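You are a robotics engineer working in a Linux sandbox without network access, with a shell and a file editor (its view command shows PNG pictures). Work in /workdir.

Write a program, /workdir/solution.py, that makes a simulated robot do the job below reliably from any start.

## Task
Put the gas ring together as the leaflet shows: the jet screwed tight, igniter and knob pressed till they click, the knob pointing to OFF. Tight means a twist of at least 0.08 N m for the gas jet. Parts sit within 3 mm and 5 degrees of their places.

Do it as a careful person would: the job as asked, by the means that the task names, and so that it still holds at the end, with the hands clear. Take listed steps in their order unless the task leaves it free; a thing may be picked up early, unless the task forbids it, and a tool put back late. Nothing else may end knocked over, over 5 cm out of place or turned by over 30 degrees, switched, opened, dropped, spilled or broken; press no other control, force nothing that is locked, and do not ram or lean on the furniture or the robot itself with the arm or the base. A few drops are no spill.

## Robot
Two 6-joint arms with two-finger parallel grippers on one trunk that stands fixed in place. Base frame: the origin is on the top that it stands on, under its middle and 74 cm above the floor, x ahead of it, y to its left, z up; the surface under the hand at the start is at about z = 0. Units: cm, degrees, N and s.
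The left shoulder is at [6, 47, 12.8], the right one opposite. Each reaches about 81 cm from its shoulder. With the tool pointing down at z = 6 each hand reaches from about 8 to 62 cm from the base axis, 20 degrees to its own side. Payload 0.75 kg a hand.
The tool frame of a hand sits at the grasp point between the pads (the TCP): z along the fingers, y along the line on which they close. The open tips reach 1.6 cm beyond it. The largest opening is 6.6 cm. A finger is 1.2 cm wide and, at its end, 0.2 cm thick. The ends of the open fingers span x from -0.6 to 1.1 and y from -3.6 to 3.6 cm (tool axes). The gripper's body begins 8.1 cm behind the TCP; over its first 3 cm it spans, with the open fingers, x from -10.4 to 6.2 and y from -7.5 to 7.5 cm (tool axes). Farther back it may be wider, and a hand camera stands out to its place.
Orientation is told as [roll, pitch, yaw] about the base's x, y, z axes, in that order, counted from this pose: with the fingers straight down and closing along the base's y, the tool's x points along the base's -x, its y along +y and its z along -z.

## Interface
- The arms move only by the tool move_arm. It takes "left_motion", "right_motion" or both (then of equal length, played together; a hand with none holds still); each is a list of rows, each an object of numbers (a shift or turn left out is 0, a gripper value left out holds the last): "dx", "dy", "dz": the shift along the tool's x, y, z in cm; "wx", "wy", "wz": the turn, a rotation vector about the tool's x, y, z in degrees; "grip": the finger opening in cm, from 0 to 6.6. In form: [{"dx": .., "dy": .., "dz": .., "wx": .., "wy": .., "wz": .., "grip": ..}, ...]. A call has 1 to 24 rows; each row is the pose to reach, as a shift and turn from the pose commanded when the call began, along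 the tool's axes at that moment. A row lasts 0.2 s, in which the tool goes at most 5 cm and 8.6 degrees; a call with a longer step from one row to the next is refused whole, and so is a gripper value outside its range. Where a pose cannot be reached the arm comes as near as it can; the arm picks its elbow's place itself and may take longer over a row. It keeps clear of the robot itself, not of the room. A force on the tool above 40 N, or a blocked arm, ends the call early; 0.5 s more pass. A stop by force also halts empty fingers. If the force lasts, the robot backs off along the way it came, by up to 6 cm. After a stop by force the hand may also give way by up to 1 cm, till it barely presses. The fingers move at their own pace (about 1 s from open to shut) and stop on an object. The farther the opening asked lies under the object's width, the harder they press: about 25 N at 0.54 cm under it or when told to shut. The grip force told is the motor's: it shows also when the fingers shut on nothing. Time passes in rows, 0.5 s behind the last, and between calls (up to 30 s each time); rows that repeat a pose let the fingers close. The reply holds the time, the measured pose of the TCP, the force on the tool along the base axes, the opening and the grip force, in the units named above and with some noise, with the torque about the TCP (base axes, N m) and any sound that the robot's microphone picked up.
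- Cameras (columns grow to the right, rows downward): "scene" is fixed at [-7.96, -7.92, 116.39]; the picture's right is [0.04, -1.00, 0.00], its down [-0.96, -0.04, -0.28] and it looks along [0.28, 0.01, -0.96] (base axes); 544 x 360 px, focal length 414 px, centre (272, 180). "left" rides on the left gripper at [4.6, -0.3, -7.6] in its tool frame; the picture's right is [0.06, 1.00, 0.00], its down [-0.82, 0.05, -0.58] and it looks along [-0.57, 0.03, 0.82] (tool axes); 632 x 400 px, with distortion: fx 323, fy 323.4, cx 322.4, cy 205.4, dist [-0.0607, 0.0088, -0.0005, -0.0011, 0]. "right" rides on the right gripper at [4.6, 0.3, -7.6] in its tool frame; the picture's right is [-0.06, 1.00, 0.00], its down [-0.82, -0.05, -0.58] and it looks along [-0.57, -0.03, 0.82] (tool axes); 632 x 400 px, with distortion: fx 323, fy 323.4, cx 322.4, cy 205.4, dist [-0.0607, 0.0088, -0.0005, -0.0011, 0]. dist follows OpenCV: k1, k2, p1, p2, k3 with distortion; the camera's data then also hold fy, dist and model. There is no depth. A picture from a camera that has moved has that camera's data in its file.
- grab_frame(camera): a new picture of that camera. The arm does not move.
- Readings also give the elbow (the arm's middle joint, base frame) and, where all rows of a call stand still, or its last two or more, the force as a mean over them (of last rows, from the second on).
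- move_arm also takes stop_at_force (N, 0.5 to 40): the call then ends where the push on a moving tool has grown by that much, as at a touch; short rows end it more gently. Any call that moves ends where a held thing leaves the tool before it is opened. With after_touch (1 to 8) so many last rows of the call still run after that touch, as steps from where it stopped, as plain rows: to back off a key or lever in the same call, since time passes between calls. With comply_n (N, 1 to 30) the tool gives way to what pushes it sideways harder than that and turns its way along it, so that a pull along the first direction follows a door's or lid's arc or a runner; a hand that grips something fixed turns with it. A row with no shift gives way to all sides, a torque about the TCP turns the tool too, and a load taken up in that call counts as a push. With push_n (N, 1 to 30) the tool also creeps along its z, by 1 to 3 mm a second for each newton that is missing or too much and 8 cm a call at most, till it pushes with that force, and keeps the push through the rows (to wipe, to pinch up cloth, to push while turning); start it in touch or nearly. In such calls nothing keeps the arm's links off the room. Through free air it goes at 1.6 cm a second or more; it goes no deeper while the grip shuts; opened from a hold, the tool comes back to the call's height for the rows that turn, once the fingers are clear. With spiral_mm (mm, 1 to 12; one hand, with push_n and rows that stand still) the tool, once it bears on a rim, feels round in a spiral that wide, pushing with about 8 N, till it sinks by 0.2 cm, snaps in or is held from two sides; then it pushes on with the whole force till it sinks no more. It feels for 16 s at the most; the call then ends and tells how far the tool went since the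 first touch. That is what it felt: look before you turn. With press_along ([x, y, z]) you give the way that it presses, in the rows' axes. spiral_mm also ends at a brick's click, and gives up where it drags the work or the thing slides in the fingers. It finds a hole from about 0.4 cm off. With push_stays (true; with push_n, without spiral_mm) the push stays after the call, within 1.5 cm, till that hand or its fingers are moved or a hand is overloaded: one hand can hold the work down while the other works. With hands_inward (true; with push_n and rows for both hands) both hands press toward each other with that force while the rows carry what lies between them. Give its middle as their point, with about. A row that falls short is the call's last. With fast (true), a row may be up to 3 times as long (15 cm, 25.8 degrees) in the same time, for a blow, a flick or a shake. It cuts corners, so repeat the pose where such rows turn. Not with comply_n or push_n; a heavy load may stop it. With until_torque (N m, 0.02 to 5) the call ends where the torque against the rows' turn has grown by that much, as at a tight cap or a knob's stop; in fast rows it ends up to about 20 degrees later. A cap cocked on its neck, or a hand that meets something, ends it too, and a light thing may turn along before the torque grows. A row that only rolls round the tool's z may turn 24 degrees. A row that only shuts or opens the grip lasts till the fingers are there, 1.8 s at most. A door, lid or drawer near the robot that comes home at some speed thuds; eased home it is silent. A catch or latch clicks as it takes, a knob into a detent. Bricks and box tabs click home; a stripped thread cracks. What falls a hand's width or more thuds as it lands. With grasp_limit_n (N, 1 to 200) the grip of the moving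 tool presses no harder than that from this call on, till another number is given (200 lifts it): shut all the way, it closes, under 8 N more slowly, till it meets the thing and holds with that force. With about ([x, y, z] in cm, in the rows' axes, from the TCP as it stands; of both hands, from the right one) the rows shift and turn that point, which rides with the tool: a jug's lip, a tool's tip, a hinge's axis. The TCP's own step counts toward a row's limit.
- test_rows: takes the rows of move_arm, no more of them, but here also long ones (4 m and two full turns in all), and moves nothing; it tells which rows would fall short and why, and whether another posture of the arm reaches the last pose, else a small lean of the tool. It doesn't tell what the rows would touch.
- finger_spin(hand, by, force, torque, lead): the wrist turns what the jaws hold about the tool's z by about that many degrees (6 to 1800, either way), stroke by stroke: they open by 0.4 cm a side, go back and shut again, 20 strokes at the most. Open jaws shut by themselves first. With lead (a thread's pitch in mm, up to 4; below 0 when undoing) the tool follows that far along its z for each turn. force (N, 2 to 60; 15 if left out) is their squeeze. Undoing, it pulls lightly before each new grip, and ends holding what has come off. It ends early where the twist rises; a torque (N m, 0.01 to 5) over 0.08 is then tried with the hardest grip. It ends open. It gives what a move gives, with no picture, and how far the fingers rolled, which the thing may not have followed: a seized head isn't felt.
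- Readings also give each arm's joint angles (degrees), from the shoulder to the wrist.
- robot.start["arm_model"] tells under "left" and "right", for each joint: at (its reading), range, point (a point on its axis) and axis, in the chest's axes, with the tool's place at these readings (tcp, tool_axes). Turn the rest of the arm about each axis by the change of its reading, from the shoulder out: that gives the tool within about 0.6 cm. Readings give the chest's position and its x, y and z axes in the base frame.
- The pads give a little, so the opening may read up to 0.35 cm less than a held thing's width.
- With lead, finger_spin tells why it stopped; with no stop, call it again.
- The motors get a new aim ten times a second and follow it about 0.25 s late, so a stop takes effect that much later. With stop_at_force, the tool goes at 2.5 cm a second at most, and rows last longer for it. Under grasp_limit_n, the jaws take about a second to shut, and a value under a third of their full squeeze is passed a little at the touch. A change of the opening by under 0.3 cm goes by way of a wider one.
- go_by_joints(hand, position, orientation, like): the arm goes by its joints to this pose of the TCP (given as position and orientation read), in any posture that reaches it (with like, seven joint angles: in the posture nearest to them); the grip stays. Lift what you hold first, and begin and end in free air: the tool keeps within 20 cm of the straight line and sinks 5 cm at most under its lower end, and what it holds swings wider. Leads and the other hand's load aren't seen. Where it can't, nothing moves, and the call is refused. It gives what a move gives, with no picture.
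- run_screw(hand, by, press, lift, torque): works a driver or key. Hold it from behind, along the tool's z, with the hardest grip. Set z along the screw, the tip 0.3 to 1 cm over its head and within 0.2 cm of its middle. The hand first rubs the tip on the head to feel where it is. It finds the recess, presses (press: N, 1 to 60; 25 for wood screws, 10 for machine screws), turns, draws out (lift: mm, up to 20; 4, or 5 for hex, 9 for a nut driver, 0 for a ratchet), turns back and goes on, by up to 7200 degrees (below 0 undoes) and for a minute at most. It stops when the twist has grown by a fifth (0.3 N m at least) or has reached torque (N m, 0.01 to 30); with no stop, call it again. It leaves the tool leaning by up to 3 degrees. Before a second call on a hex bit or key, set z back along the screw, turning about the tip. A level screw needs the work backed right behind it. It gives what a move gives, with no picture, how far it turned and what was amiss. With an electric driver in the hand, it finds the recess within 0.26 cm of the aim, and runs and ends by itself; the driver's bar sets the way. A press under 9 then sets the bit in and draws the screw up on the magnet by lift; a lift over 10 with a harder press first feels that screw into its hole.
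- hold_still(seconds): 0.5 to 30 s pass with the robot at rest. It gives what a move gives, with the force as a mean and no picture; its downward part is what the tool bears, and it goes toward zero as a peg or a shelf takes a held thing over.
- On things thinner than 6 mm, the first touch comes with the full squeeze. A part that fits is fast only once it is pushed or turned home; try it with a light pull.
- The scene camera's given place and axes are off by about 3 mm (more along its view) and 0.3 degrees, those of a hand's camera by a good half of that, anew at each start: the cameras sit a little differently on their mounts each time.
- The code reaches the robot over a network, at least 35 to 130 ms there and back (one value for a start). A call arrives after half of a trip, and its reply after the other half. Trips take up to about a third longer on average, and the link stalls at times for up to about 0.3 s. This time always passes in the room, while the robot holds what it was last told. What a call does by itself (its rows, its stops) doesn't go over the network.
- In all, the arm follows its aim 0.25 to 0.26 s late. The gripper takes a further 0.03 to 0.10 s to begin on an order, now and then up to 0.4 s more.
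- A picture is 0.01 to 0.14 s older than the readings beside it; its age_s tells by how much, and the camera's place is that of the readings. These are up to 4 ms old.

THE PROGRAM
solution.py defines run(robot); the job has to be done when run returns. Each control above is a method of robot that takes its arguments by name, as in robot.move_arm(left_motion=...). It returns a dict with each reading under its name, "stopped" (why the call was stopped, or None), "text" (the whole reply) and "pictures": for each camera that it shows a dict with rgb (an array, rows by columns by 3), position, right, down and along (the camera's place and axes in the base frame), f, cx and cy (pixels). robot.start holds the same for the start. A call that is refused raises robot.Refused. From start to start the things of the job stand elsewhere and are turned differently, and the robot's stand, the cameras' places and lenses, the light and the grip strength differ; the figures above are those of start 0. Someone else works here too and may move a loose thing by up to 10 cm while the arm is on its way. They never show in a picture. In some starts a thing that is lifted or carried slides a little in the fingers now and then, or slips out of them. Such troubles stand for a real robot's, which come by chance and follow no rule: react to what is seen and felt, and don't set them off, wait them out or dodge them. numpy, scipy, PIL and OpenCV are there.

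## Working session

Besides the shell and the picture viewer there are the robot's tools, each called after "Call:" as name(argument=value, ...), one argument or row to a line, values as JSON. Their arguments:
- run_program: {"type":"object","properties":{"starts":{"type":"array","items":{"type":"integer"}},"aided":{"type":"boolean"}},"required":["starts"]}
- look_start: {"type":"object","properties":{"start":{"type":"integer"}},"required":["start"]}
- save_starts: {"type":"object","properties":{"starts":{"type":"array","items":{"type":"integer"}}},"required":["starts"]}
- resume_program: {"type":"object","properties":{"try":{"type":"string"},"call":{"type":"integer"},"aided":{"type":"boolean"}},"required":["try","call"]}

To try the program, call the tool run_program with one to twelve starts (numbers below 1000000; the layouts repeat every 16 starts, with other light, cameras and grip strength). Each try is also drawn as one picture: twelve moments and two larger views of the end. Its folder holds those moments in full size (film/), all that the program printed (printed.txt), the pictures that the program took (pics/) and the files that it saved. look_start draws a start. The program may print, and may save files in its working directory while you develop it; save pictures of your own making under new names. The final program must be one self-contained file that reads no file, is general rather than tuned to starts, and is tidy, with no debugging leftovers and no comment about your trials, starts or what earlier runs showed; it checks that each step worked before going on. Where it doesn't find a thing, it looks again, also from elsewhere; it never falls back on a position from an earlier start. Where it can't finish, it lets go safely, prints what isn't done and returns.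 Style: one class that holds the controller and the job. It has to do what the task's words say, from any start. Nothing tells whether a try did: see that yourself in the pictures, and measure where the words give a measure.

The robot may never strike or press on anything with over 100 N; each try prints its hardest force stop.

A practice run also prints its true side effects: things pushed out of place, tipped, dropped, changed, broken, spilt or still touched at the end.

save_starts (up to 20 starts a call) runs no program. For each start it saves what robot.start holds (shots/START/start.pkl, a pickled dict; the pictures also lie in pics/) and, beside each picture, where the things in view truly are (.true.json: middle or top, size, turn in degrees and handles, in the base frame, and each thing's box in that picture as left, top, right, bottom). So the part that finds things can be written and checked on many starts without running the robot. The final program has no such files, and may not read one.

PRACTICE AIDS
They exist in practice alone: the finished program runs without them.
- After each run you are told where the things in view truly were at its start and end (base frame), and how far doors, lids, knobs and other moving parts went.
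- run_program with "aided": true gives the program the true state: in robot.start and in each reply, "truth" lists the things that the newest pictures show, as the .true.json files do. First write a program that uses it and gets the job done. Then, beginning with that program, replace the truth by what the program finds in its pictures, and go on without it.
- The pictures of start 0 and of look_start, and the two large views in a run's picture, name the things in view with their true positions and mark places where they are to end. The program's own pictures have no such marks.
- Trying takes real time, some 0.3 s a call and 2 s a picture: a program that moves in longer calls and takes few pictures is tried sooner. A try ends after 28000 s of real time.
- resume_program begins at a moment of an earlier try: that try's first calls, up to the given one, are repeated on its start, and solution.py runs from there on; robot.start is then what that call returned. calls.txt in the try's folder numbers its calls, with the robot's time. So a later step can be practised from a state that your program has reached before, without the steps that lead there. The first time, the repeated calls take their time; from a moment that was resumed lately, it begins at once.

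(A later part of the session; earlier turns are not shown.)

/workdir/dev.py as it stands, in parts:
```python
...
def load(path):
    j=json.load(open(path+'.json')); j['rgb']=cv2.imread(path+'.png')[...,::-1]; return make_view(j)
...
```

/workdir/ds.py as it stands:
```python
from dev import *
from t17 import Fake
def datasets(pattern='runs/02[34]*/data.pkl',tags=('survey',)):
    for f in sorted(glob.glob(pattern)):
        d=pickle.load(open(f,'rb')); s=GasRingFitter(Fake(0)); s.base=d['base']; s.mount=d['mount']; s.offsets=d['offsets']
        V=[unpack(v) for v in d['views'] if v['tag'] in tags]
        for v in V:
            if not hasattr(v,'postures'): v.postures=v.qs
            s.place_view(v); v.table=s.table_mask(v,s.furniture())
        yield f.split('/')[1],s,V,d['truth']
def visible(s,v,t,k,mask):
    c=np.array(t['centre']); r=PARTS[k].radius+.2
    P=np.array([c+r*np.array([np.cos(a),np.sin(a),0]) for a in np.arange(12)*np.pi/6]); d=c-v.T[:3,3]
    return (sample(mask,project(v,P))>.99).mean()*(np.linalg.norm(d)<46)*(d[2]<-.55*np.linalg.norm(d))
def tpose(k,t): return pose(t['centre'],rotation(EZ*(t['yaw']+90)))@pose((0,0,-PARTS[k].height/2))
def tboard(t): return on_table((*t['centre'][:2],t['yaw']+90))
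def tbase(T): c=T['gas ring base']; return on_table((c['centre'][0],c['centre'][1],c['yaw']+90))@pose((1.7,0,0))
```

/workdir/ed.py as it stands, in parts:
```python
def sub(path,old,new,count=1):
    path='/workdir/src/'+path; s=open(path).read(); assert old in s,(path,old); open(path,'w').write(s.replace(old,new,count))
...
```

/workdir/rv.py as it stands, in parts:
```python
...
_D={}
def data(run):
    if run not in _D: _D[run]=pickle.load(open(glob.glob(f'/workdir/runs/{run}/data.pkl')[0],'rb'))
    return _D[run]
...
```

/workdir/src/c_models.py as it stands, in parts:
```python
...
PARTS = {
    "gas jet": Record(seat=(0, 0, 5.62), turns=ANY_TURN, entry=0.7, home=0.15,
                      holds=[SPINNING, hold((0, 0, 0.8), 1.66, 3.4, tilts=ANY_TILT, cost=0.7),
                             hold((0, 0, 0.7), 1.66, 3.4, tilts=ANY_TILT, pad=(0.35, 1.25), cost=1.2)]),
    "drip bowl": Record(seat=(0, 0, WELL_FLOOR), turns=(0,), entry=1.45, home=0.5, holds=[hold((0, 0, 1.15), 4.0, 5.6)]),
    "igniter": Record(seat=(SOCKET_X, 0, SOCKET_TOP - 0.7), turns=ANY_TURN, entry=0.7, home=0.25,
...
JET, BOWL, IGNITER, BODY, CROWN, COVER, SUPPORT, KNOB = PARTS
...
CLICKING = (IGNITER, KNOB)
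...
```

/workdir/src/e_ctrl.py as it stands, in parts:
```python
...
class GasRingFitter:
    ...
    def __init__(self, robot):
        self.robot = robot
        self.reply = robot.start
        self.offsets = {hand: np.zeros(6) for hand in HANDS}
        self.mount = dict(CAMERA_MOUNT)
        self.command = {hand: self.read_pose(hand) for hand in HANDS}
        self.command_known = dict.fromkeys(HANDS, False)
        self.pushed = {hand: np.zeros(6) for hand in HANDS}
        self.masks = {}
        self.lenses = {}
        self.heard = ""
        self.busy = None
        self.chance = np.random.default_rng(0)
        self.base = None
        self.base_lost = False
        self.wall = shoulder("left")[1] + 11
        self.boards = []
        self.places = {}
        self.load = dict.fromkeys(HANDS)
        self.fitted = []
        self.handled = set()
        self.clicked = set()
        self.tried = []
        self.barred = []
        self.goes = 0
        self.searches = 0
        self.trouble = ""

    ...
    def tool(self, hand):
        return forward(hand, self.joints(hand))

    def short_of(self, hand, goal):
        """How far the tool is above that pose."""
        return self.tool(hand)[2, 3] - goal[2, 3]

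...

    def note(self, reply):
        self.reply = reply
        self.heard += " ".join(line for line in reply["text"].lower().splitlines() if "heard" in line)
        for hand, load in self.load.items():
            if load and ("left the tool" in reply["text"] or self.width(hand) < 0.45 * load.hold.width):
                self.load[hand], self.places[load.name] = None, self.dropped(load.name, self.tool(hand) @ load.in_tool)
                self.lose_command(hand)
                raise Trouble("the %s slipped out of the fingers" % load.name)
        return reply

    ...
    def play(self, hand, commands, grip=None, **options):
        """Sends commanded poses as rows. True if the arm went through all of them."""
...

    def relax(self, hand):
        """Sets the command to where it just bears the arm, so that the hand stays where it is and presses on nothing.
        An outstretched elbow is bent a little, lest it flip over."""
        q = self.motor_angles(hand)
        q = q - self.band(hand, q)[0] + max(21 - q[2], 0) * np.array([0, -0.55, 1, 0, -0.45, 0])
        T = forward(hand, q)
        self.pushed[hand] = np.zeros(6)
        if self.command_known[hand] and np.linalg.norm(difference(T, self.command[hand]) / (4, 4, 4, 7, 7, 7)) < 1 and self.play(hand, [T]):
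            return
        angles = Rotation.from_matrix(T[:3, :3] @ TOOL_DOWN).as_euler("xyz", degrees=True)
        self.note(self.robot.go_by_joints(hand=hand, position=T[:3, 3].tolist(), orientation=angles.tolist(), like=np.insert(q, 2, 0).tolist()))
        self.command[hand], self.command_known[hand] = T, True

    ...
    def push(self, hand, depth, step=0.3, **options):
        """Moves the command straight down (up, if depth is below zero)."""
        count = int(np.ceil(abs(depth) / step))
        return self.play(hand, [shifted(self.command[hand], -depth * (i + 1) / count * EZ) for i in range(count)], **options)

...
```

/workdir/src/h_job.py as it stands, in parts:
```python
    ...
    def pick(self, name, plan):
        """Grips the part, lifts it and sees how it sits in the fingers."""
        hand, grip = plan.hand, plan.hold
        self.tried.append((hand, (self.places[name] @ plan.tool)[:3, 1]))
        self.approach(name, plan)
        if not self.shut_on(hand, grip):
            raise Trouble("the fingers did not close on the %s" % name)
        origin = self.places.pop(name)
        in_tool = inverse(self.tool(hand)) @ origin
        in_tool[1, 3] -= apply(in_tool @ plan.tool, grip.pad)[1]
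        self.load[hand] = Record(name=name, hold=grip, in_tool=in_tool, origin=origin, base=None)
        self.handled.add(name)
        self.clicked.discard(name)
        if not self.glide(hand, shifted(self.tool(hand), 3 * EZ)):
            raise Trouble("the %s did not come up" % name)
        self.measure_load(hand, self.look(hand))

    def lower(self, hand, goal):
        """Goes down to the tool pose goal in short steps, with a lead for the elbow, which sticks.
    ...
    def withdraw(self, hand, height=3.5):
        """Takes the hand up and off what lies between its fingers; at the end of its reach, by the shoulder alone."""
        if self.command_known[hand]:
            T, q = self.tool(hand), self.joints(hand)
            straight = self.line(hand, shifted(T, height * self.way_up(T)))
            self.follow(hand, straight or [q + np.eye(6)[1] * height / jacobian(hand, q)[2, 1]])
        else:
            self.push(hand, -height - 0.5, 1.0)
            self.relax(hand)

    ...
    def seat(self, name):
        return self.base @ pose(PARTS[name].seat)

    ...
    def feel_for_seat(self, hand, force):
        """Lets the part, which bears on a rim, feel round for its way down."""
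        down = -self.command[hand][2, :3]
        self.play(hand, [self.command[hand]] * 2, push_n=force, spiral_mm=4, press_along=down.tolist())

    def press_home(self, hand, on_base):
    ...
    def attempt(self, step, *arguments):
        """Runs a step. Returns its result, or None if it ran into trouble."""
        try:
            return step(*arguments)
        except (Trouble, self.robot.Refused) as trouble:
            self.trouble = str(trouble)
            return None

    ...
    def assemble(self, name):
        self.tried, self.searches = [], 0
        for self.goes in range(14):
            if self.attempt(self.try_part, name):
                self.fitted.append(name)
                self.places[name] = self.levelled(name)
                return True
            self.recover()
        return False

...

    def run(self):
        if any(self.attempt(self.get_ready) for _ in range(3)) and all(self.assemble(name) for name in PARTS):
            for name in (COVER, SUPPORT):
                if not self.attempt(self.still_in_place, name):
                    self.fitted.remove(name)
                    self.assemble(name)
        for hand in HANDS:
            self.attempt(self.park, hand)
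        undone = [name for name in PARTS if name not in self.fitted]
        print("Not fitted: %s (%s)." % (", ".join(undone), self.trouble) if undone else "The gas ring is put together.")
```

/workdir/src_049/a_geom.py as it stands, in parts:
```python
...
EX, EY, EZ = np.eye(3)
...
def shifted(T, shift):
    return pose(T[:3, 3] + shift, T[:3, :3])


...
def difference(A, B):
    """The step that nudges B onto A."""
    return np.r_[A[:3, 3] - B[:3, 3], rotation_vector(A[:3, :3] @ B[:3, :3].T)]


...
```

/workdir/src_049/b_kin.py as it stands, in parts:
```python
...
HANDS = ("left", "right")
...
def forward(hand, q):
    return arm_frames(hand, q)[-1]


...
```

```bash
cd /workdir; sed -n 150,305p src/g_survey.py
```

```text
    def table_cells(self):
        """Points all over the free table that the arms can reach."""
        cells = np.array([(x, y, 0.8) for x in np.arange(4, 62, 2.5) for y in np.arange(-65, 66, 2.5)])
        keep = np.array([self.in_reach(cell) for cell in cells])
        for solids, T in self.furniture():
            keep &= np.min([distance_to(solid, apply(inverse(T), cells)) for solid in solids], 0) > 0.5
        return cells[keep]

    def recognise(self, name, views, point, turn, distance=2.0):
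        """Tries the ways in which the part can rest near point. Returns the fit that the pictures bear out best."""
        view, fits, ground = views[-1], [], self.ground(name, point)
        for tilt in RESTS[name]:
            turns = range(0, 360, 20) if tilt % 180 or name == KNOB else turn + np.arange(0, 90, 10 if name == SUPPORT else 90)
            found = [self.slid_to_fit(name, T, view, distance) for each in turns
                     for T in rests_about(name, rotation(each * EZ) @ rotation(tilt * EY), point, ground)]
            found = sorted(found, key=lambda guess: -guess[0])[:7 if name == BODY else 4]
            spread = (0.5, 0.5, 0.25, *[8 if tilt % 180 else 4] * 2, 12)
            found = [self.refine(name, T, [view], spread, (7, 5, 3, 2)) for score, T in found if score > 0.15]
            for fit in sorted(found, key=lambda fit: -fit.quality)[:2]:
                for each in (0, *(marked_turns(name, fit.T, view) if name in MARKS else ())):
                    fits.append(self.refine(name, fit.T @ turned(EZ, each), views, spread, (5, 4, 3, 2, 2)))
                    fits[-1].quality *= 0.9 if tilt else 1.0
                    if name == JET:
                        fits[-1].quality *= 1.1 + 0.2 * min(bore_agreement(view, fits[-1].T, self.hiders(view, JET)), 0)
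        return max(fits, key=lambda fit: fit.quality, default=Record(quality=0.0))

    def pick_out(self, name, views, refuted=()):
        """The part's likeliest pose in these pictures, apart from the things already known and from refuted points.
        A part that has been carried is looked for on the base as well."""
        spots = [spot for view in views for spot in spot_part(name, view, self.table_mask(view, self.furniture() + self.parts(name)))]
        if name in self.handled:
            things = self.furniture()[:2] + [thing for thing in self.parts(name) if thing[0] is not PARTS[BOWL].solids]
            spots += [spot for view in views for spot in spot_part(name, view, self.table_mask(view, things), DECK - 0.6)
                      if self.over_base(pose(spot.point))]
        spots = [spot for spot in spots if self.in_reach(spot.point) and all(np.linalg.norm((spot.point - point)[:2]) > 1.5 for point in refuted)]
        best = Record(T=None, belief=0.0)
        for spot in sorted(spots, key=lambda spot: -spot.score)[:6]:
            if spot.score > max(best.belief, 0.4):
                fit = self.recognise(name, [spot.view], spot.point, spot.turn)
                if fit.quality * spot.score > best.belief:
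                    best = Record(T=fit.T, belief=fit.quality * spot.score)
        return best

    def survey(self):
        """Looks over the whole table for the boards, the wall and the parts, the most striking ones first."""
        cells = self.table_cells()
        views = list(self.sweep(cells, np.ones(len(cells))))
        for view in views:
            view.table = self.table_mask(view, self.furniture())
        self.boards = spot_boards(blueness(views, BOARD_TOP))
        self.wall = wood_ends(blueness(views, 0))
        for name in (SUPPORT, BOWL, CROWN, COVER, BODY, KNOB, JET, IGNITER):
            found = self.pick_out(name, views)
            if found.belief > 0.25:
                self.places[name] = found.T

    def close_views(self, name, point, axis=None):
        """Two pictures of what lies at point, from near by and from different sides; or one, as far along axis as can be."""
        obstacles, things, options = self.obstacles(), self.furniture() + self.parts(name), []
        things += [] if axis is None else [(BOARD, T) for T in self.boards]
        for hand, yaw, tilt, farther in itertools.product(HANDS, range(-180, 180, 30), range(-45, 31, 15), (0, 4, 9)):
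            T = self.viewpoint(hand, point, 13 + 1.2 * PARTS[name].radius + farther, yaw, tilt)
            q, eye = joints_for(hand, T), apply(T, self.mount[hand][:3, 3])
            way = unit(eye - point)
            if joint_strain(q) < 2.5 and way[2] > 0.55:
                askew = 6 * (way[2] - 0.85) ** 2 if axis is None else 12 * ramp(abs(way @ axis), 0.75, 0)
                cost = joint_strain(q) + 0.25 * farther + askew + self.chance.uniform(0, 0.3) * min(self.goes, 5)
                options.append(Record(hand=hand, T=T, q=q, eye=eye, way=way, cost=cost))
        around = point + np.array([(0, 0, 0), *(0.9 * PARTS[name].radius * rotation(a * EZ)[0] for a in range(0, 360, 60))])
        views, taken = [], []
        for _ in range(2 if axis is None else 1):
            def effort(option):
                return option.cost + np.abs(option.q - self.joints(option.hand)).max() / 120 + (0.4 + 2 * len(taken)) * (option.hand != self.busy)

            def suits(option):
                hidden = first_hit(things, option.eye, unit(around - option.eye)) < np.linalg.norm(around - option.eye, axis=1) - 1.0
                return hidden.sum() < 2 and self.easy(option.hand, option.T, obstacles, 2.5)

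            fresh = [option for option in options if all(angle_between(option.way, other.way) > 30 for other in taken)]
            best = next((option for option in sorted(fresh, key=effort) if suits(option)), None)
            if best:
                self.travel(best.hand, best.T, WIDE)
                views.append(self.look(best.hand))
                taken.append(best)
        return views

    def search(self, name, around, refuted):
        """Looks over the table for the part, beginning around that point. Returns its likeliest pose, or None."""
        cells, best = self.table_cells(), Record(T=None, belief=0.12)
        if name in self.handled:
            cells = np.vstack([cells, apply(self.base, [(x, y, DECK + 0.8) for x in range(-14, 10, 3) for y in range(-10, 11, 3)])])
        near = np.zeros(len(cells)) if around is None else np.linalg.norm((cells - around)[:, :2], axis=1) < 13
        for wanted in (near, np.ones(len(cells))):
            for view in self.sweep(cells, wanted, 34 if wanted is near else 38) if wanted.any() else ():
                best = max(best, self.pick_out(name, [view], refuted), key=lambda found: found.belief)
                if best.belief > 0.36:
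                    break
            if best.belief > 0.25:
                break
        return best.T

    def examine(self, name, guess, views):
        """The part's pose near guess, as close pictures show it, or None."""
        part = PARTS[name]
        self.measure_boards(views[-1], guess[:3, 3])
        fit = self.fit_near(name, guess, views, 1.2, (0.5, 0.5, 0.3, 5, 5, 10))
        if not self.over_base(guess) or fit.quality < 0.6:
            fresh = self.recognise(name, views, apply(guess, part.middle), heading(guess[:2, 0]))
            fit = max(fit, fresh, key=lambda fit: fit.quality)
        if fit.quality < 0.45:
            return None
        return self.tell_ends(fit.T) if name == JET and 60 < tilt_of(fit.T) < 120 else fit.T

    def tell_ends(self, T):
        """The pose of a lying jet, T or its reverse, as a look at one of its ends shows it."""
        self.places[JET] = T
        for view in self.close_views(JET, apply(T, PARTS[JET].middle), T[:3, 2]):
            self.measure_boards(view, T[:3, 3])
            middle = T @ pose(JET_BARREL / 2 * EZ)
            level = pose(middle[:3, 3], rotation(heading(T[:2, 2]) * EZ) @ rotation(90 * EY))
            ways = [way @ turned(EY, turn) @ pose(-JET_BARREL / 2 * EZ) for way in (middle, level) for turn in (0, 180)]
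            fits = [self.refine(JET, self.slid_to_fit(JET, way, view, 0.5)[1], [view], (0.3, 0.3, 0.1, 3, 3, 5)) for way in ways]
            T = max(fits, key=lambda fit: fit.quality + 0.4 * bore_agreement(view, fit.T, self.hiders(view, JET))).T
        return T

    def locate(self, name):
        """Finds the part and measures its pose from near by."""
        guess = last_known = self.places.get(name)
        refuted = []
        around = None if guess is None else apply(guess, PARTS[name].middle)
        for _ in range(7):
            if guess is None and self.searches < 6:
                self.searches += 1
                guess = self.search(name, around, refuted)
            if guess is None:
                refuted = []
                continue
            point = apply(guess, PARTS[name].middle)
            self.places[name] = guess
            views = self.close_views(name, point)
            off = self.offset(name)
            if views and max(off.aside, off.above) < 1 and self.attempt(self.inspect, name, views) and self.in_place(name):
                return
            T = self.examine(name, guess, views) if views else None
            if T is not None:
                self.places[name] = T
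                if self.over_base(T):
                    self.inspect(name, views)
                return
            refuted.append(point)
            found = self.pick_out(name, views, refuted)
            guess = found.T if found.belief > 0.25 else None
        if last_known is not None:
            self.places[name] = last_known
        raise Trouble("the %s was not found" % name)
```

```bash
cd /workdir; cat runs/022_start2/log.txt | head -12 | cut -c1-200; sed -n 316,326p runs/050_start257/calls.txt | cut -c1-200
```

```text
1.28 [ 0.01 -0.16  1.52]
    #288 t=497.2 ['the left tool went since the first touch: [-0.03, 0.13, -1.14]', 'heard: snap', 'stopped in row 2 (left hand): it sank and bears again, or is held from two sides; the commanded pose
(0, -0.3) 5 True 3 [-0.04 -0.34  1.71] | [ 0.01 -0.15  1.33] 4 | [ 0.   -0.02  0.16] [-1.2  1.3 -1.6] 5.6s  [-12.5   0.    7.4] yaw 5.0 tilt 2 [6.1, 8.7]
    #289 t=498.4 ['heard: pop']
    #303 t=512.2 ['the left tool went since the first touch: [0.0, -0.03, -0.06]', 'heard: snap', 'stopped in row 2 (left hand): it sank and bears again, or is held from two sides; the commanded pose 
(0.3, 0) 5 True 5 [ 0.34 -0.06  1.77] | [0.   0.01 0.69] 1 | [-0.01 -0.03  0.17] [-0.6  1.7 -2.2] 1.9s  [-12.5   0.    7.4] yaw 5.0 tilt 1 [6.2, 8.7]
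    #304 t=513.4 ['heard: pop']
    #316 t=531.2 ['the left tool went since the first touch: [0.28, 0.06, -1.3]', 'heard: snap', 'stopped in row 2 (left hand): it sank and bears again, or is held from two sides; the commanded pose i
(-0.3, 0) 5 True 6 [-0.34 -0.08  1.65] | [-0.28 -0.1   1.47] 4 | [ 0.01 -0.02  0.16] [-0.9  0.9 -1.2] 7.0s  [-12.5   0.    7.4] yaw 6.0 tilt 2 [6.2, 8.7]
    #317 t=532.4 ['heard: pop']
    #327 t=551.7 ['the left tool went since the first touch: [-0.06, -0.28, -1.3]', 'heard: snap', 'stopped in row 2 (left hand): it sank and bears again, or is held from two sides; the commanded pose
(0, 0.3) 5 True 4 [0.06 0.32 1.6 ] | [0.09 0.23 1.45] 5 | [ 0.02 -0.05  0.19] [-1.4  1.9 -1. ] 10.7s  [-12.5   0.    7.4] yaw 7.0 tilt 2 [6.1, 8.7]
316 518.0 s grab_frame
317 519.4 s move_arm
318 520.5 s move_arm
319 538.1 s move_arm
320 538.2 s grab_frame
321 541.0 s move_arm
322 542.4 s move_arm
323 543.3 s go_by_joints
324 543.4 s grab_frame
325 544.7 s move_arm
326 544.8 s grab_frame
```

```bash
cd /workdir; grep -oh "heard: [^']*" runs/0[3-5]*/log.txt | sort | uniq -c | sort -rn | head -20; grep -n "heard" src/*.py | cut -c1-140; grep -h -A1 "since the first touch" runs/04[3489]*/log.txt runs/050*/log.txt | grep -v "^--" | paste - - | sed 's/the [a-z]* tool went since the first touch//; s/stopped in row [0-9] ([a-z]* hand)://; s/the commanded pose is now the measured one/CM/' | tr -s ' ' | cut -c1-210 | head -60
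```

```text
    117 heard: snap
      8 heard: thud
      3 heard: pop
src/e_ctrl.py:20:        self.heard = ""
src/e_ctrl.py:72:        self.heard += " ".join(line for line in reply["text"].lower().splitlines() if "heard" in line)
src/h_job.py:148:        self.heard = ""
src/h_job.py:149:        if self.lower(hand, goal) > PARTS[name].home and "snap" not in self.heard:
src/h_job.py:155:                if "snap" in self.heard or self.short_of(hand, goal) > 0.35 or not self.push(hand, 0.25):
src/h_job.py:157:            if "snap" in self.heard:
 #109 t=224.5 [': [1.07, 0.19, -0.69]', ' it sank and bears again, or is held from two sides; CM']	 SPIRAL [1.02 0.16 -0.76 -0.14 -0.01 -0.12] #109 F[-0.10 1.80 -0.20] w1.56 
 #124 t=245.4 [': [1.17, -0.07, -0.73]', ' it sank and bears again, or is held from two sides; CM']	 SPIRAL [1.18 -0.12 -0.73 -1.51 -0.63 -0.07] #124 F[-1.40 1.20 1.50] w1.56 
 #138 t=265.9 [': [0.82, -0.35, -0.69]', ' it sank and bears again, or is held from two sides; CM']	 SPIRAL [0.83 -0.33 -0.68 -0.44 -0.07 0.12] #138 F[-0.10 2.00 0.60] w1.56 
 #280 t=467.6 [': [-0.12, -0.25, -0.09]']	 SPIRAL [-0.07 -0.17 -0.66 0.92 -1.02 -0.63] #280 F[6.10 8.90 3.30] w3.91 
 #518 t=734.1 [': [0.01, -0.03, -0.08]', 'heard: snap', ' it sank and bears again, or is held from two sides; CM']	 SPIRAL [0.01 -0.05 -0.21 -0.10 -0.49 -0.13] #518 F[-0.30 1.00 0.20] w1.29 
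 #95 t=212.7 [': [-0.04, 0.15, -0.4]', 'head pan, tilt: [1.0, 57.5]', ' it sank and bears again, or is held from two sides; CM']	 SPIRAL [-0.04 0.14 -0.41 -1.23 -0.43 0.11] #95 F[-0.30 0.90 6.90] w1.58 
 #221 t=386.2 [': [-0.03, 0.13, -0.65]', 'head pan, tilt: [1.0, 57.5]', 'heard: snap', ' it sank and bears again, or is held from two sides; CM']	 SPIRAL [-0.05 0.14 -0.67 -1.11 -0.58 0.01] #221 F[-0.70 2.40 -3
 #473 t=674.6 [': [-0.08, 0.06, -1.1]', 'heard: snap', ' it sank and bears again, or is held from two sides; CM']	 SPIRAL [-0.09 0.04 -1.12 -0.75 -0.29 -0.24] #473 F[-0.60 0.60 -1.90] w1.29 
 #101 t=209.3 [': [-0.25, 0.18, -0.36]', ' it sank and bears again, or is held from two sides; CM']	 SPIRAL [-0.28 0.18 -0.36 -1.79 -1.10 0.03] #101 F[-2.00 2.00 -0.10] w1.57 
 #426 t=565.2 [': [-0.01, 0.03, -0.06]', 'heard: snap', ' it sank and bears again, or is held from two sides; CM']	 SPIRAL [-0.01 0.02 -0.36 -0.41 -0.18 0.07] #426 F[0.90 -2.50 1.30] w1.31 
 #226 t=376.1 [': [0.17, -0.05, -0.65]', ' it sank and bears again, or is held from two sides; CM']	 SPIRAL [0.17 -0.04 -0.65 -0.64 -0.32 -0.28] #226 F[-1.50 2.10 3.70] w0.86 
 #440 t=620.9 [': [-0.11, 0.08, -1.09]', 'heard: snap', ' it sank and bears again, or is held from two sides; CM']	 SPIRAL [-0.12 0.07 -1.12 -0.83 -0.44 -0.28] #440 F[-0.50 1.20 0.70] w1.29 
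 #436 t=598.6 [': [-0.09, 0.14, -1.2]', 'heard: snap', ' it sank and bears again, or is held from two sides; CM']	 SPIRAL [-0.08 0.16 -1.23 0.50 0.11 -0.12] #436 F[-0.30 -1.90 1.30] w1.28 
 #98 t=208.6 [': [-0.16, 0.11, -0.32]', ' it sank and bears again, or is held from two sides; CM']	 SPIRAL [-0.16 0.09 -0.31 -2.04 -1.43 0.37] #98 F[0.90 -1.00 -6.10] w1.58 
 #222 t=381.0 [': [-0.22, 0.06, -0.75]', 'heard: snap', ' it sank and bears again, or is held from two sides; CM']	 SPIRAL [-0.21 0.03 -0.74 -1.76 -1.11 -0.13] #222 F[0.90 0.10 2.00] w0.88 
 #270 t=397.2 [': [-0.18, -0.08, -1.67]', ' it sank and bears again, or is held from two sides; CM']	 SPIRAL [-0.19 -0.07 -1.69 -0.44 0.02 -0.33] #270 F[-1.70 -1.40 0.80] w5.83 
 #426 t=581.5 [': [-0.01, -0.16, -1.15]', 'heard: snap', ' it sank and bears again, or is held from two sides; CM']	 SPIRAL [-0.01 -0.18 -1.16 0.88 0.52 -0.05] #426 F[-1.60 2.40 -2.80] w1.29 
 #400 t=542.1 [': [0.25, 0.79, -0.41]']	 SPIRAL [0.25 0.79 -0.42 -1.03 -0.43 4.27] #400 F[3.60 -2.90 4.50] w4.64 
 #422 t=564.5 [': [-0.85, 0.0, -0.52]', ' it sank and bears again, or is held from two sides; CM']	 SPIRAL [-0.91 -0.00 -0.49 -0.22 -0.50 0.91] #422 F[1.70 -2.20 2.20] w4.65 
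 #282 t=438.1 [': [0.11, -0.07, -0.79]', ' it sank and bears again, or is held from two sides; CM']	 SPIRAL [0.17 -0.10 -0.92 1.13 -0.70 0.10] #282 F[-1.40 -3.20 2.60] w5.82 
 #321 t=492.7 [': [0.12, 0.13, -0.45]', ' it sank and bears again, or is held from two sides; CM']	 SPIRAL [0.12 0.13 -0.48 -0.89 0.94 -0.53] #321 F[-2.00 1.70 2.80] w5.84 
 #427 t=615.0 [': [-0.06, 0.17, -1.19]', 'heard: snap', ' it sank and bears again, or is held from two sides; CM']	 SPIRAL [-0.05 0.20 -1.18 0.47 0.44 0.15] #427 F[-0.70 0.40 -3.30] w1.27 
 #322 t=460.5 [': [-0.15, -0.24, -0.43]', ' it sank and bears again, or is held from two sides; CM']	 SPIRAL [-0.15 -0.24 -0.44 2.04 -1.12 -0.22] #322 F[0.00 -1.00 -0.70] w5.93 
 #263 t=409.4 [': [-0.07, -0.09, -0.52]', 'heard: snap', ' it sank and bears again, or is held from two sides; CM']	 SPIRAL [-0.07 -0.09 -0.55 0.37 -0.20 0.03] #263 F[0.90 1.50 2.90] w0.87 
 #501 t=700.1 [': [-0.23, 0.05, -1.15]', 'heard: snap', ' it sank and bears again, or is held from two sides; CM']	 SPIRAL [-0.27 0.04 -1.16 -0.50 -0.97 -0.13] #501 F[0.00 2.40 -0.20] w1.28 
 #100 t=209.2 [': [-0.12, 0.24, -0.37]', ' it sank and bears again, or is held from two sides; CM']	 SPIRAL [-0.13 0.24 -0.37 -1.19 -0.74 0.23] #100 F[0.40 0.10 1.90] w1.55 
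 #287 t=451.9 [': [-0.09, 0.41, -0.72]', 'heard: snap', ' it sank and bears again, or is held from two sides; CM']	 SPIRAL [-0.08 0.39 -0.71 -0.45 -0.24 0.15] #287 F[0.50 -0.90 0.60] w0.86 
 #437 t=635.4 [': [-0.05, 0.22, -0.42]', ' it sank and bears again, or is held from two sides; CM']	 SPIRAL [-0.07 0.18 -0.43 -4.03 -2.09 0.39] #437 F[-0.10 0.50 -4.10] w4.77 
 #497 t=729.1 [': [0.07, 0.23, -0.16]', ' it sank and bears again, or is held from two sides; CM']	 SPIRAL [0.06 0.24 -0.18 0.68 -0.05 -0.02] #497 F[-0.40 0.20 0.70] w1.27 
 #514 t=745.7 [': [-0.04, 0.0, -0.07]', 'heard: snap', ' it sank and bears again, or is held from two sides; CM']	 SPIRAL [-0.08 0.00 -0.96 -0.27 -0.23 -0.26] #514 F[-0.60 -1.30 1.90] w1.27 
 #115 t=232.3 [': [-0.04, 0.31, -0.32]', ' it sank and bears again, or is held from two sides; CM']	 SPIRAL [-0.04 0.30 -0.30 -0.63 -0.14 0.12] #115 F[0.40 1.20 1.90] w1.62 
 #231 t=380.1 [': [-0.08, 0.05, -0.56]', 'heard: snap', ' it sank and bears again, or is held from two sides; CM']	 SPIRAL [-0.11 0.06 -0.56 -0.13 -0.38 -0.08] #231 F[-1.50 1.80 -1.20] w0.87 
 #282 t=442.2 [': [0.01, 0.0, -0.53]', ' it sank and bears again, or is held from two sides; CM']	 SPIRAL [0.16 0.00 -0.91 0.80 -0.64 -0.09] #282 F[-0.50 -1.60 3.50] w5.85 
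 #437 t=627.3 [': [-0.08, 0.16, -0.18]', ' it sank and bears again, or is held from two sides; CM']	 SPIRAL [-0.11 0.16 -0.16 -1.41 -0.01 -0.36] #437 F[0.00 0.70 -3.60] w4.77 
 #468 t=671.3 [': [-0.1, 0.02, -1.09]', 'heard: snap', ' it sank and bears again, or is held from two sides; CM']	 SPIRAL [-0.12 0.03 -1.07 0.27 -0.33 -0.02] #468 F[-1.00 1.60 0.20] w1.28 
 #203 t=317.4 [': [0.09, -0.36, -0.76]', ' it sank and bears again, or is held from two sides; CM']	 SPIRAL [0.09 -0.36 -0.76 1.84 0.48 -0.89] #203 F[2.00 2.50 1.70] w3.92 
 #242 t=361.1 [': [-0.05, 0.11, -0.56]', 'heard: snap', ' it sank and bears again, or is held from two sides; CM']	 SPIRAL [-0.05 0.11 -0.58 -0.46 -1.17 0.62] #242 F[0.00 -2.00 2.10] w0.87 
 #398 t=566.0 [': [-0.02, 0.01, -0.08]', 'heard: snap', ' it sank and bears again, or is held from two sides; CM']	 SPIRAL [-0.02 0.00 -0.50 -0.39 -0.14 0.00] #398 F[-0.90 1.10 -0.30] w1.28 
 #219 t=386.4 [': [-0.09, 0.04, -0.69]', ' it sank and bears again, or is held from two sides; CM']	 SPIRAL [-0.06 0.06 -0.72 0.55 -1.64 -0.89] #219 F[1.70 2.50 1.60] w3.87 
 #405 t=586.5 [': [-0.01, -0.02, -0.08]', 'heard: snap', ' it sank and bears again, or is held from two sides; CM']	 SPIRAL [-0.02 -0.00 -0.86 -0.51 -0.16 -0.11] #405 F[-0.50 0.30 -1.70] w1.26 
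 #424 t=609.9 [': [0.04, 0.09, -0.03]']	 SPIRAL [0.06 0.09 0.01 -0.66 -0.88 0.66] #424 F[-4.20 4.60 -4.30] w4.82 
 #459 t=661.0 [': [-0.01, 0.02, -0.09]', 'heard: snap', ' it sank and bears again, or is held from two sides; CM']	 SPIRAL [0.04 0.04 -0.81 -0.54 -0.10 -0.02] #459 F[0.00 0.20 2.50] w1.31 
 #114 t=210.1 [': [-0.09, 0.34, -0.36]', ' it sank and bears again, or is held from two sides; CM']	 SPIRAL [-0.09 0.34 -0.39 -0.95 -0.93 0.52] #114 F[-1.30 1.00 2.90] w1.57 
 #250 t=396.8 [': [0.0, 0.05, -0.59]', 'heard: snap', ' it sank and bears again, or is held from two sides; CM']	 SPIRAL [0.00 0.05 -0.57 -0.19 -0.06 0.21] #250 F[0.30 -1.40 1.50] w0.88 
 #455 t=645.1 [': [-0.11, 0.12, -1.13]', 'heard: snap', ' it sank and bears again, or is held from two sides; CM']	 SPIRAL [-0.11 0.13 -1.14 -1.62 -1.26 -0.18] #455 F[-1.80 0.50 0.80] w1.31 
 #119 t=239.8 [': [-0.14, 0.04, -0.27]', ' it sank and bears again, or is held from two sides; CM']	 SPIRAL [-0.13 0.04 -0.28 -1.25 0.14 -0.12] #119 F[-0.60 -0.10 0.80] w1.57 
 #467 t=678.6 [': [-0.05, 0.14, -0.18]', ' it sank and bears again, or is held from two sides; CM']	 SPIRAL [-0.08 0.11 -0.16 -1.32 -1.06 -0.40] #467 F[-0.10 -0.70 -5.10] w4.78 
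 #521 t=747.3 [': [-0.02, -0.01, -0.09]', 'heard: snap', ' it sank and bears again, or is held from two sides; CM']	 SPIRAL [-0.05 0.05 -1.10 -0.80 -0.10 0.08] #521 F[0.40 -1.50 1.60] w1.29 
 #236 t=373.3 [': [0.01, 0.15, -0.59]', 'heard: snap', ' it sank and bears again, or is held from two sides; CM']	 SPIRAL [0.02 0.15 -0.59 -0.17 -0.15 0.40] #236 F[0.10 0.00 2.40] w0.87 
 #107 t=215.9 [': [-0.18, 0.01, -0.32]', ' it sank and bears again, or is held from two sides; CM']	 SPIRAL [-0.17 0.02 -0.31 0.30 0.29 -0.12] #107 F[0.10 0.00 1.80] w1.59 
 #477 t=658.2 [': [-0.01, -0.05, -0.16]', 'heard: snap', ' it sank and bears again, or is held from two sides; CM']	 SPIRAL [-0.00 -0.06 -0.16 0.78 -0.17 0.81] #477 F[-0.80 0.30 -0.80] w1.28 
 #190 t=324.2 [': [0.1, -0.17, -0.69]', ' it sank and bears again, or is held from two sides; CM']	 SPIRAL [0.11 -0.16 -0.73 0.16 -0.30 -0.81] #190 F[0.70 -0.50 1.30] w3.92 
 #470 t=658.8 [': [-0.08, 0.08, -1.09]', 'heard: snap', ' it sank and bears again, or is held from two sides; CM']	 SPIRAL [-0.06 0.06 -1.11 -0.35 -0.36 0.34] #470 F[-0.80 0.40 0.00] w1.27 
 #104 t=233.2 [': [0.01, 0.14, -0.32]', ' it sank and bears again, or is held from two sides; CM']	 SPIRAL [0.02 0.15 -0.34 -2.30 -0.85 0.20] #104 F[-0.80 0.70 1.00] w1.61 
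 #319 t=538.1 [': [-0.19, 0.12, 0.01]']	 SPIRAL [-0.18 0.17 -0.32 0.51 -1.84 -2.23] #319 F[4.20 -3.50 8.30] w5.91 
 #390 t=640.3 [': [0.19, 0.32, -0.1]']	 SPIRAL [0.17 0.34 -0.09 -0.71 0.43 -0.25] #390 F[-3.30 -6.40 5.20] w5.90 
 #185 t=337.7 [': [-0.13, -0.19, 0.01]']	 SPIRAL [-0.19 -0.01 -1.05 2.10 -1.68 1.03] #185 F[0.60 5.40 7.50] w3.88 
 #401 t=611.7 [': [-0.04, 0.07, -1.08]', 'heard: snap', ' it sank and bears again, or is held from two sides; CM']	 SPIRAL [-0.05 0.10 -1.06 -0.28 -0.41 0.33] #401 F[-1.50 1.90 -2.00] w1.32 
 #508 t=751.2 [': [0.02, -0.02, -0.08]', 'heard: snap', ' it sank and bears again, or is held from two sides; CM']	 SPIRAL [-0.01 -0.05 -1.07 -0.85 -0.25 -0.32] #508 F[-0.10 -0.60 -2.30] w1.27 
 #99 t=196.8 [': [0.1, -0.17, -0.26]', ' it sank and bears again, or is held from two sides; CM']	 SPIRAL [0.11 -0.17 -0.28 -1.64 -0.96 0.28] #99 F[0.40 0.40 -0.10] w1.58 
```

```bash
cd /workdir; cat > t96.py <<'E'
from rv import *
import rv,re
R={}
for run in [os.path.basename(r) for r in sorted(glob.glob('runs/050_*')+glob.glob('runs/04[3489]_*')+[r for a in sys.argv[1:] for r in glob.glob('runs/%s_*'%a)])]:
    if sys.argv[1:] and run[:3] not in sys.argv[1:]: continue
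    txt=open(f'runs/{run}/log.txt').read()
    vs=data(run)['views']; sp={int(n):('sank' in l) for n,l in re.findall(r'#(\d+) t=\S+ (.*first touch.*)',txt)}
    for p,p2 in zip(vs,vs[1:]):
        l=pickle.loads(p['state'])['load'].get(p['hand']); l2=pickle.loads(p2['state'])['load'].get(p['hand'])
        if l and not l2 and p2['tag']=='held '+l[0] and l[0] not in CLICKING and p2['call']-p['call']<7:
            d=difference(p2['tool'],p['tool'])[:3]; y=d@p['tool'][:3,1]
            k=sp.get(p['call']-1,sp.get(p['call']-2))
            R.setdefault((str(k),l[0]),[]).append((abs(y),np.hypot(*d[:2]),d[2]))
    rv._D.clear()
for k,r in sorted(R.items()):
    r=np.array(r); print(k,len(r),'|y|',np.round(np.sort(r[:,0])[::-1][:6],2),'xy max %.2f up %.2f'%(r[:,1].max(),r[:,2].mean()))
E
python t96.py
```

```text
('False', 'burner body') 1 |y| [0.33] xy max 0.35 up 2.18
('False', 'burner cover') 1 |y| [0.02] xy max 0.08 up 3.29
('False', 'drip bowl') 2 |y| [0.77 0.3 ] xy max 0.97 up 2.13
('False', 'flame crown') 1 |y| [1.48] xy max 1.68 up 2.23
('False', 'pan support') 1 |y| [0.88] xy max 0.83 up 4.20
('None', 'burner body') 33 |y| [0.19 0.16 0.12 0.11 0.1  0.1 ] xy max 0.31 up 3.21
('None', 'burner cover') 34 |y| [0.37 0.3  0.28 0.21 0.18 0.17] xy max 0.81 up 3.31
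('None', 'drip bowl') 34 |y| [0.2  0.14 0.12 0.12 0.11 0.1 ] xy max 0.32 up 3.28
('None', 'flame crown') 33 |y| [0.23 0.2  0.15 0.13 0.11 0.1 ] xy max 0.67 up 3.23
('None', 'gas jet') 28 |y| [0.18 0.15 0.1  0.09 0.07 0.07] xy max 0.31 up 3.30
('None', 'pan support') 30 |y| [0.3  0.27 0.25 0.24 0.24 0.22] xy max 0.45 up 3.43
('True', 'burner body') 3 |y| [0.12 0.04 0.02] xy max 0.14 up 2.58
('True', 'drip bowl') 3 |y| [0.16 0.14 0.05] xy max 0.25 up 2.42
('True', 'flame crown') 2 |y| [0.11 0.01] xy max 0.10 up 2.75
('True', 'gas jet') 10 |y| [0.2  0.19 0.09 0.06 0.05 0.04] xy max 0.31 up 2.55
('True', 'pan support') 3 |y| [0.06 0.04 0.02] xy max 0.08 up 3.11
```

```bash
cd /workdir; cat > e2.py <<'E'
from ed import sub
sub('e_ctrl.py','''        self.heard = ""
''','')
sub('e_ctrl.py','''        self.fitted = []
''','''        self.fitted = set()
''')
sub('e_ctrl.py','''        self.heard += " ".join(line for line in reply["text"].lower().splitlines() if "heard" in line)
''','''        for sound in re.findall("snap|pop", " ".join(re.findall("heard.*", reply["text"]))):
            self.hear(sound)
''')
sub('e_ctrl.py','''    def note(self, reply):
''','''    def hear(self, sound):
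        """Of the parts that click, the one nearest to the working hand has snapped home, or has popped loose."""
        name = min(CLICKING, key=lambda name: np.linalg.norm((self.seat(name) - self.tool(self.busy))[:3, 3]))
        if sound == "snap":
            self.clicked.add(name)
        else:
            self.clicked.discard(name)
            self.fitted.discard(name)

    def note(self, reply):
''')
sub('e_ctrl.py','''    def relax(self, hand):
        """Sets the command to where it just bears the arm, so that the hand stays where it is and presses on nothing.
        An outstretched elbow is bent a little, lest it flip over."""
''','''    def relax(self, hand, lower=0.0):
        """Sets the command to where it just bears the arm (or a little lower), so that the hand stays where it is
        and presses on nothing. An outstretched elbow is bent a little, lest it flip over."""
''')
sub('e_ctrl.py','''        T = forward(hand, q)
        self.pushed[hand] = np.zeros(6)
''','''        T = shifted(forward(hand, q), -lower * EZ)
        self.pushed[hand] = np.zeros(6)
''')
sub('h_job.py','''        self.clicked.discard(name)
        if not self.glide''','''        if not self.glide''')
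sub('h_job.py','''        if self.command_known[hand]:
            self.relax(hand)
        load, self.load[hand]''','''        """Opens the fingers and takes them off the part, without pulling at one that has clicked."""
        if self.command_known[hand]:
            self.relax(hand, 0.2 if self.load[hand].name in self.clicked else 0)
        load, self.load[hand]''')
sub('h_job.py','''        """Lets the part, which bears on a rim, feel round for its way down."""
        down = -self.command[hand][2, :3]
        self.play(hand, [self.command[hand]] * 2, push_n=force, spiral_mm=4, press_along=down.tolist())
''','''        """Lets the part, which bears on a rim, feel round for its way down. A search that runs out leaves the arm under strain."""
        down = -self.command[hand][2, :3]
        if self.play(hand, [self.command[hand]] * 2, push_n=force, spiral_mm=4, press_along=down.tolist()):
            self.relax(hand)
''')
sub('h_job.py','''        self.heard = ""
        if self.lower(hand, goal) > PARTS[name].home and "snap" not in self.heard:''','''        self.clicked.discard(name)
        if self.lower(hand, goal) > PARTS[name].home and name not in self.clicked:''')
sub('h_job.py','''                if "snap" in self.heard or self.short_of(hand, goal) > 0.35 or not self.push(hand, 0.25):
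                    break
            if "snap" in self.heard:
                self.clicked.add(name)
''','''                if name in self.clicked or self.short_of(hand, goal) > 0.35 or not self.push(hand, 0.25):
                    break
''')
sub('h_job.py','self.fitted.append(name)','self.fitted.add(name)')
sub('h_job.py','''    def run(self):
        if any(self.attempt(self.get_ready) for _ in range(3)) and all(self.assemble(name) for name in PARTS):
            for name in (COVER, SUPPORT):
                if not self.attempt(self.still_in_place, name):
                    self.fitted.remove(name)
                    self.assemble(name)
        for hand in HANDS:
            self.attempt(self.park, hand)
        undone = [name for name in PARTS if name not in self.fitted]
''','''    def undone(self):
        return [name for name in PARTS if name not in self.fitted]

    def work_through(self):
        """Takes the open steps in the leaflet's order; that of a part which pops loose is open again. True if none is left."""
        for _ in range(len(PARTS) + 4):
            if not self.undone() or not self.assemble(self.undone()[0]):
                break
        return not self.undone()

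    def run(self):
        if any(self.attempt(self.get_ready) for _ in range(3)) and self.work_through():
            self.fitted -= {name for name in (COVER, SUPPORT) if not self.attempt(self.still_in_place, name)}
            self.work_through()
        for hand in HANDS:
            self.attempt(self.park, hand)
        undone = self.undone()
''')
E
python e2.py; sed -n 1,16p src/a_geom.py; grep -n "fitted" src/*.py dev.py rv.py | cut -c1-150; cat ed.py; sed -n 1,12p dev.py
```

```text
import itertools
import re
from types import SimpleNamespace as Record

import cv2
import numpy as np
from scipy.optimize import least_squares
from scipy.spatial import ConvexHull
from scipy.spatial.distance import cdist
from scipy.spatial.transform import Rotation

# ---------------------------------------------------------------- poses (4 x 4, cm)

EX, EY, EZ = np.eye(3)
TOOL_DOWN = np.diag([-1.0, 1.0, -1.0])

src/e_ctrl.py:28:        self.fitted = set()
src/e_ctrl.py:76:            self.fitted.discard(name)
src/g_survey.py:14:        camera, hiders = inverse(view.T), [(PARTS[name].solids, pose(PARTS[name].seat)) for name in self.fitted]
src/h_job.py:283:                self.fitted.add(name)
src/h_job.py:300:        return [name for name in PARTS if name not in self.fitted]
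src/h_job.py:311:            self.fitted -= {name for name in (COVER, SUPPORT) if not self.attempt(self.still_in_place, name)}
src/h_job.py:316:        print("Not fitted: %s (%s)." % (", ".join(undone), self.trouble) if undone else "The gas ring is put together.")
rv.py:11:    v=unpack(p); st=pickle.loads(v.state); s.base=st['base']; s.places=st['places']; s.fitted=st['fitted']; s.boards=st['boards']
rv.py:14:    for k in s.fitted:
def sub(path,old,new,count=1):
    path='/workdir/src/'+path; s=open(path).read(); assert old in s,(path,old); open(path,'w').write(s.replace(old,new,count))
def between(path,a,b,new):
    path='/workdir/src/'+path; s=open(path).read(); i=s.index(a); j=s.index(b,i) if b else len(s); open(path,'w').write(s[:i]+new+s[j:])
import sys,json,glob,pickle,os,time
_src=''.join(open(_f).read() for _f in sorted(glob.glob('/workdir/src/[a-y]_*.py')))
open('/tmp/_all_%d.py'%os.getuid(),'w').write(_src)
exec(compile(_src,'/tmp/_all_%d.py'%os.getuid(),'exec'))
from mont import mont
np.set_printoptions(precision=2,suppress=True,linewidth=200)
def load(path):
    j=json.load(open(path+'.json')); j['rgb']=cv2.imread(path+'.png')[...,::-1]; return make_view(j)
def TT(p,o=(0,0,0)): return pose(p,tool_axes(o))
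def overlay(view,items,scale=2,crop=None,gamma=.8,spacing=4,pad=.62):
    im=(255*(view.rgb[...,::-1]/255)**gamma).astype(np.uint8); alluv=[]; cols=[]
    for solids,T in items:
```

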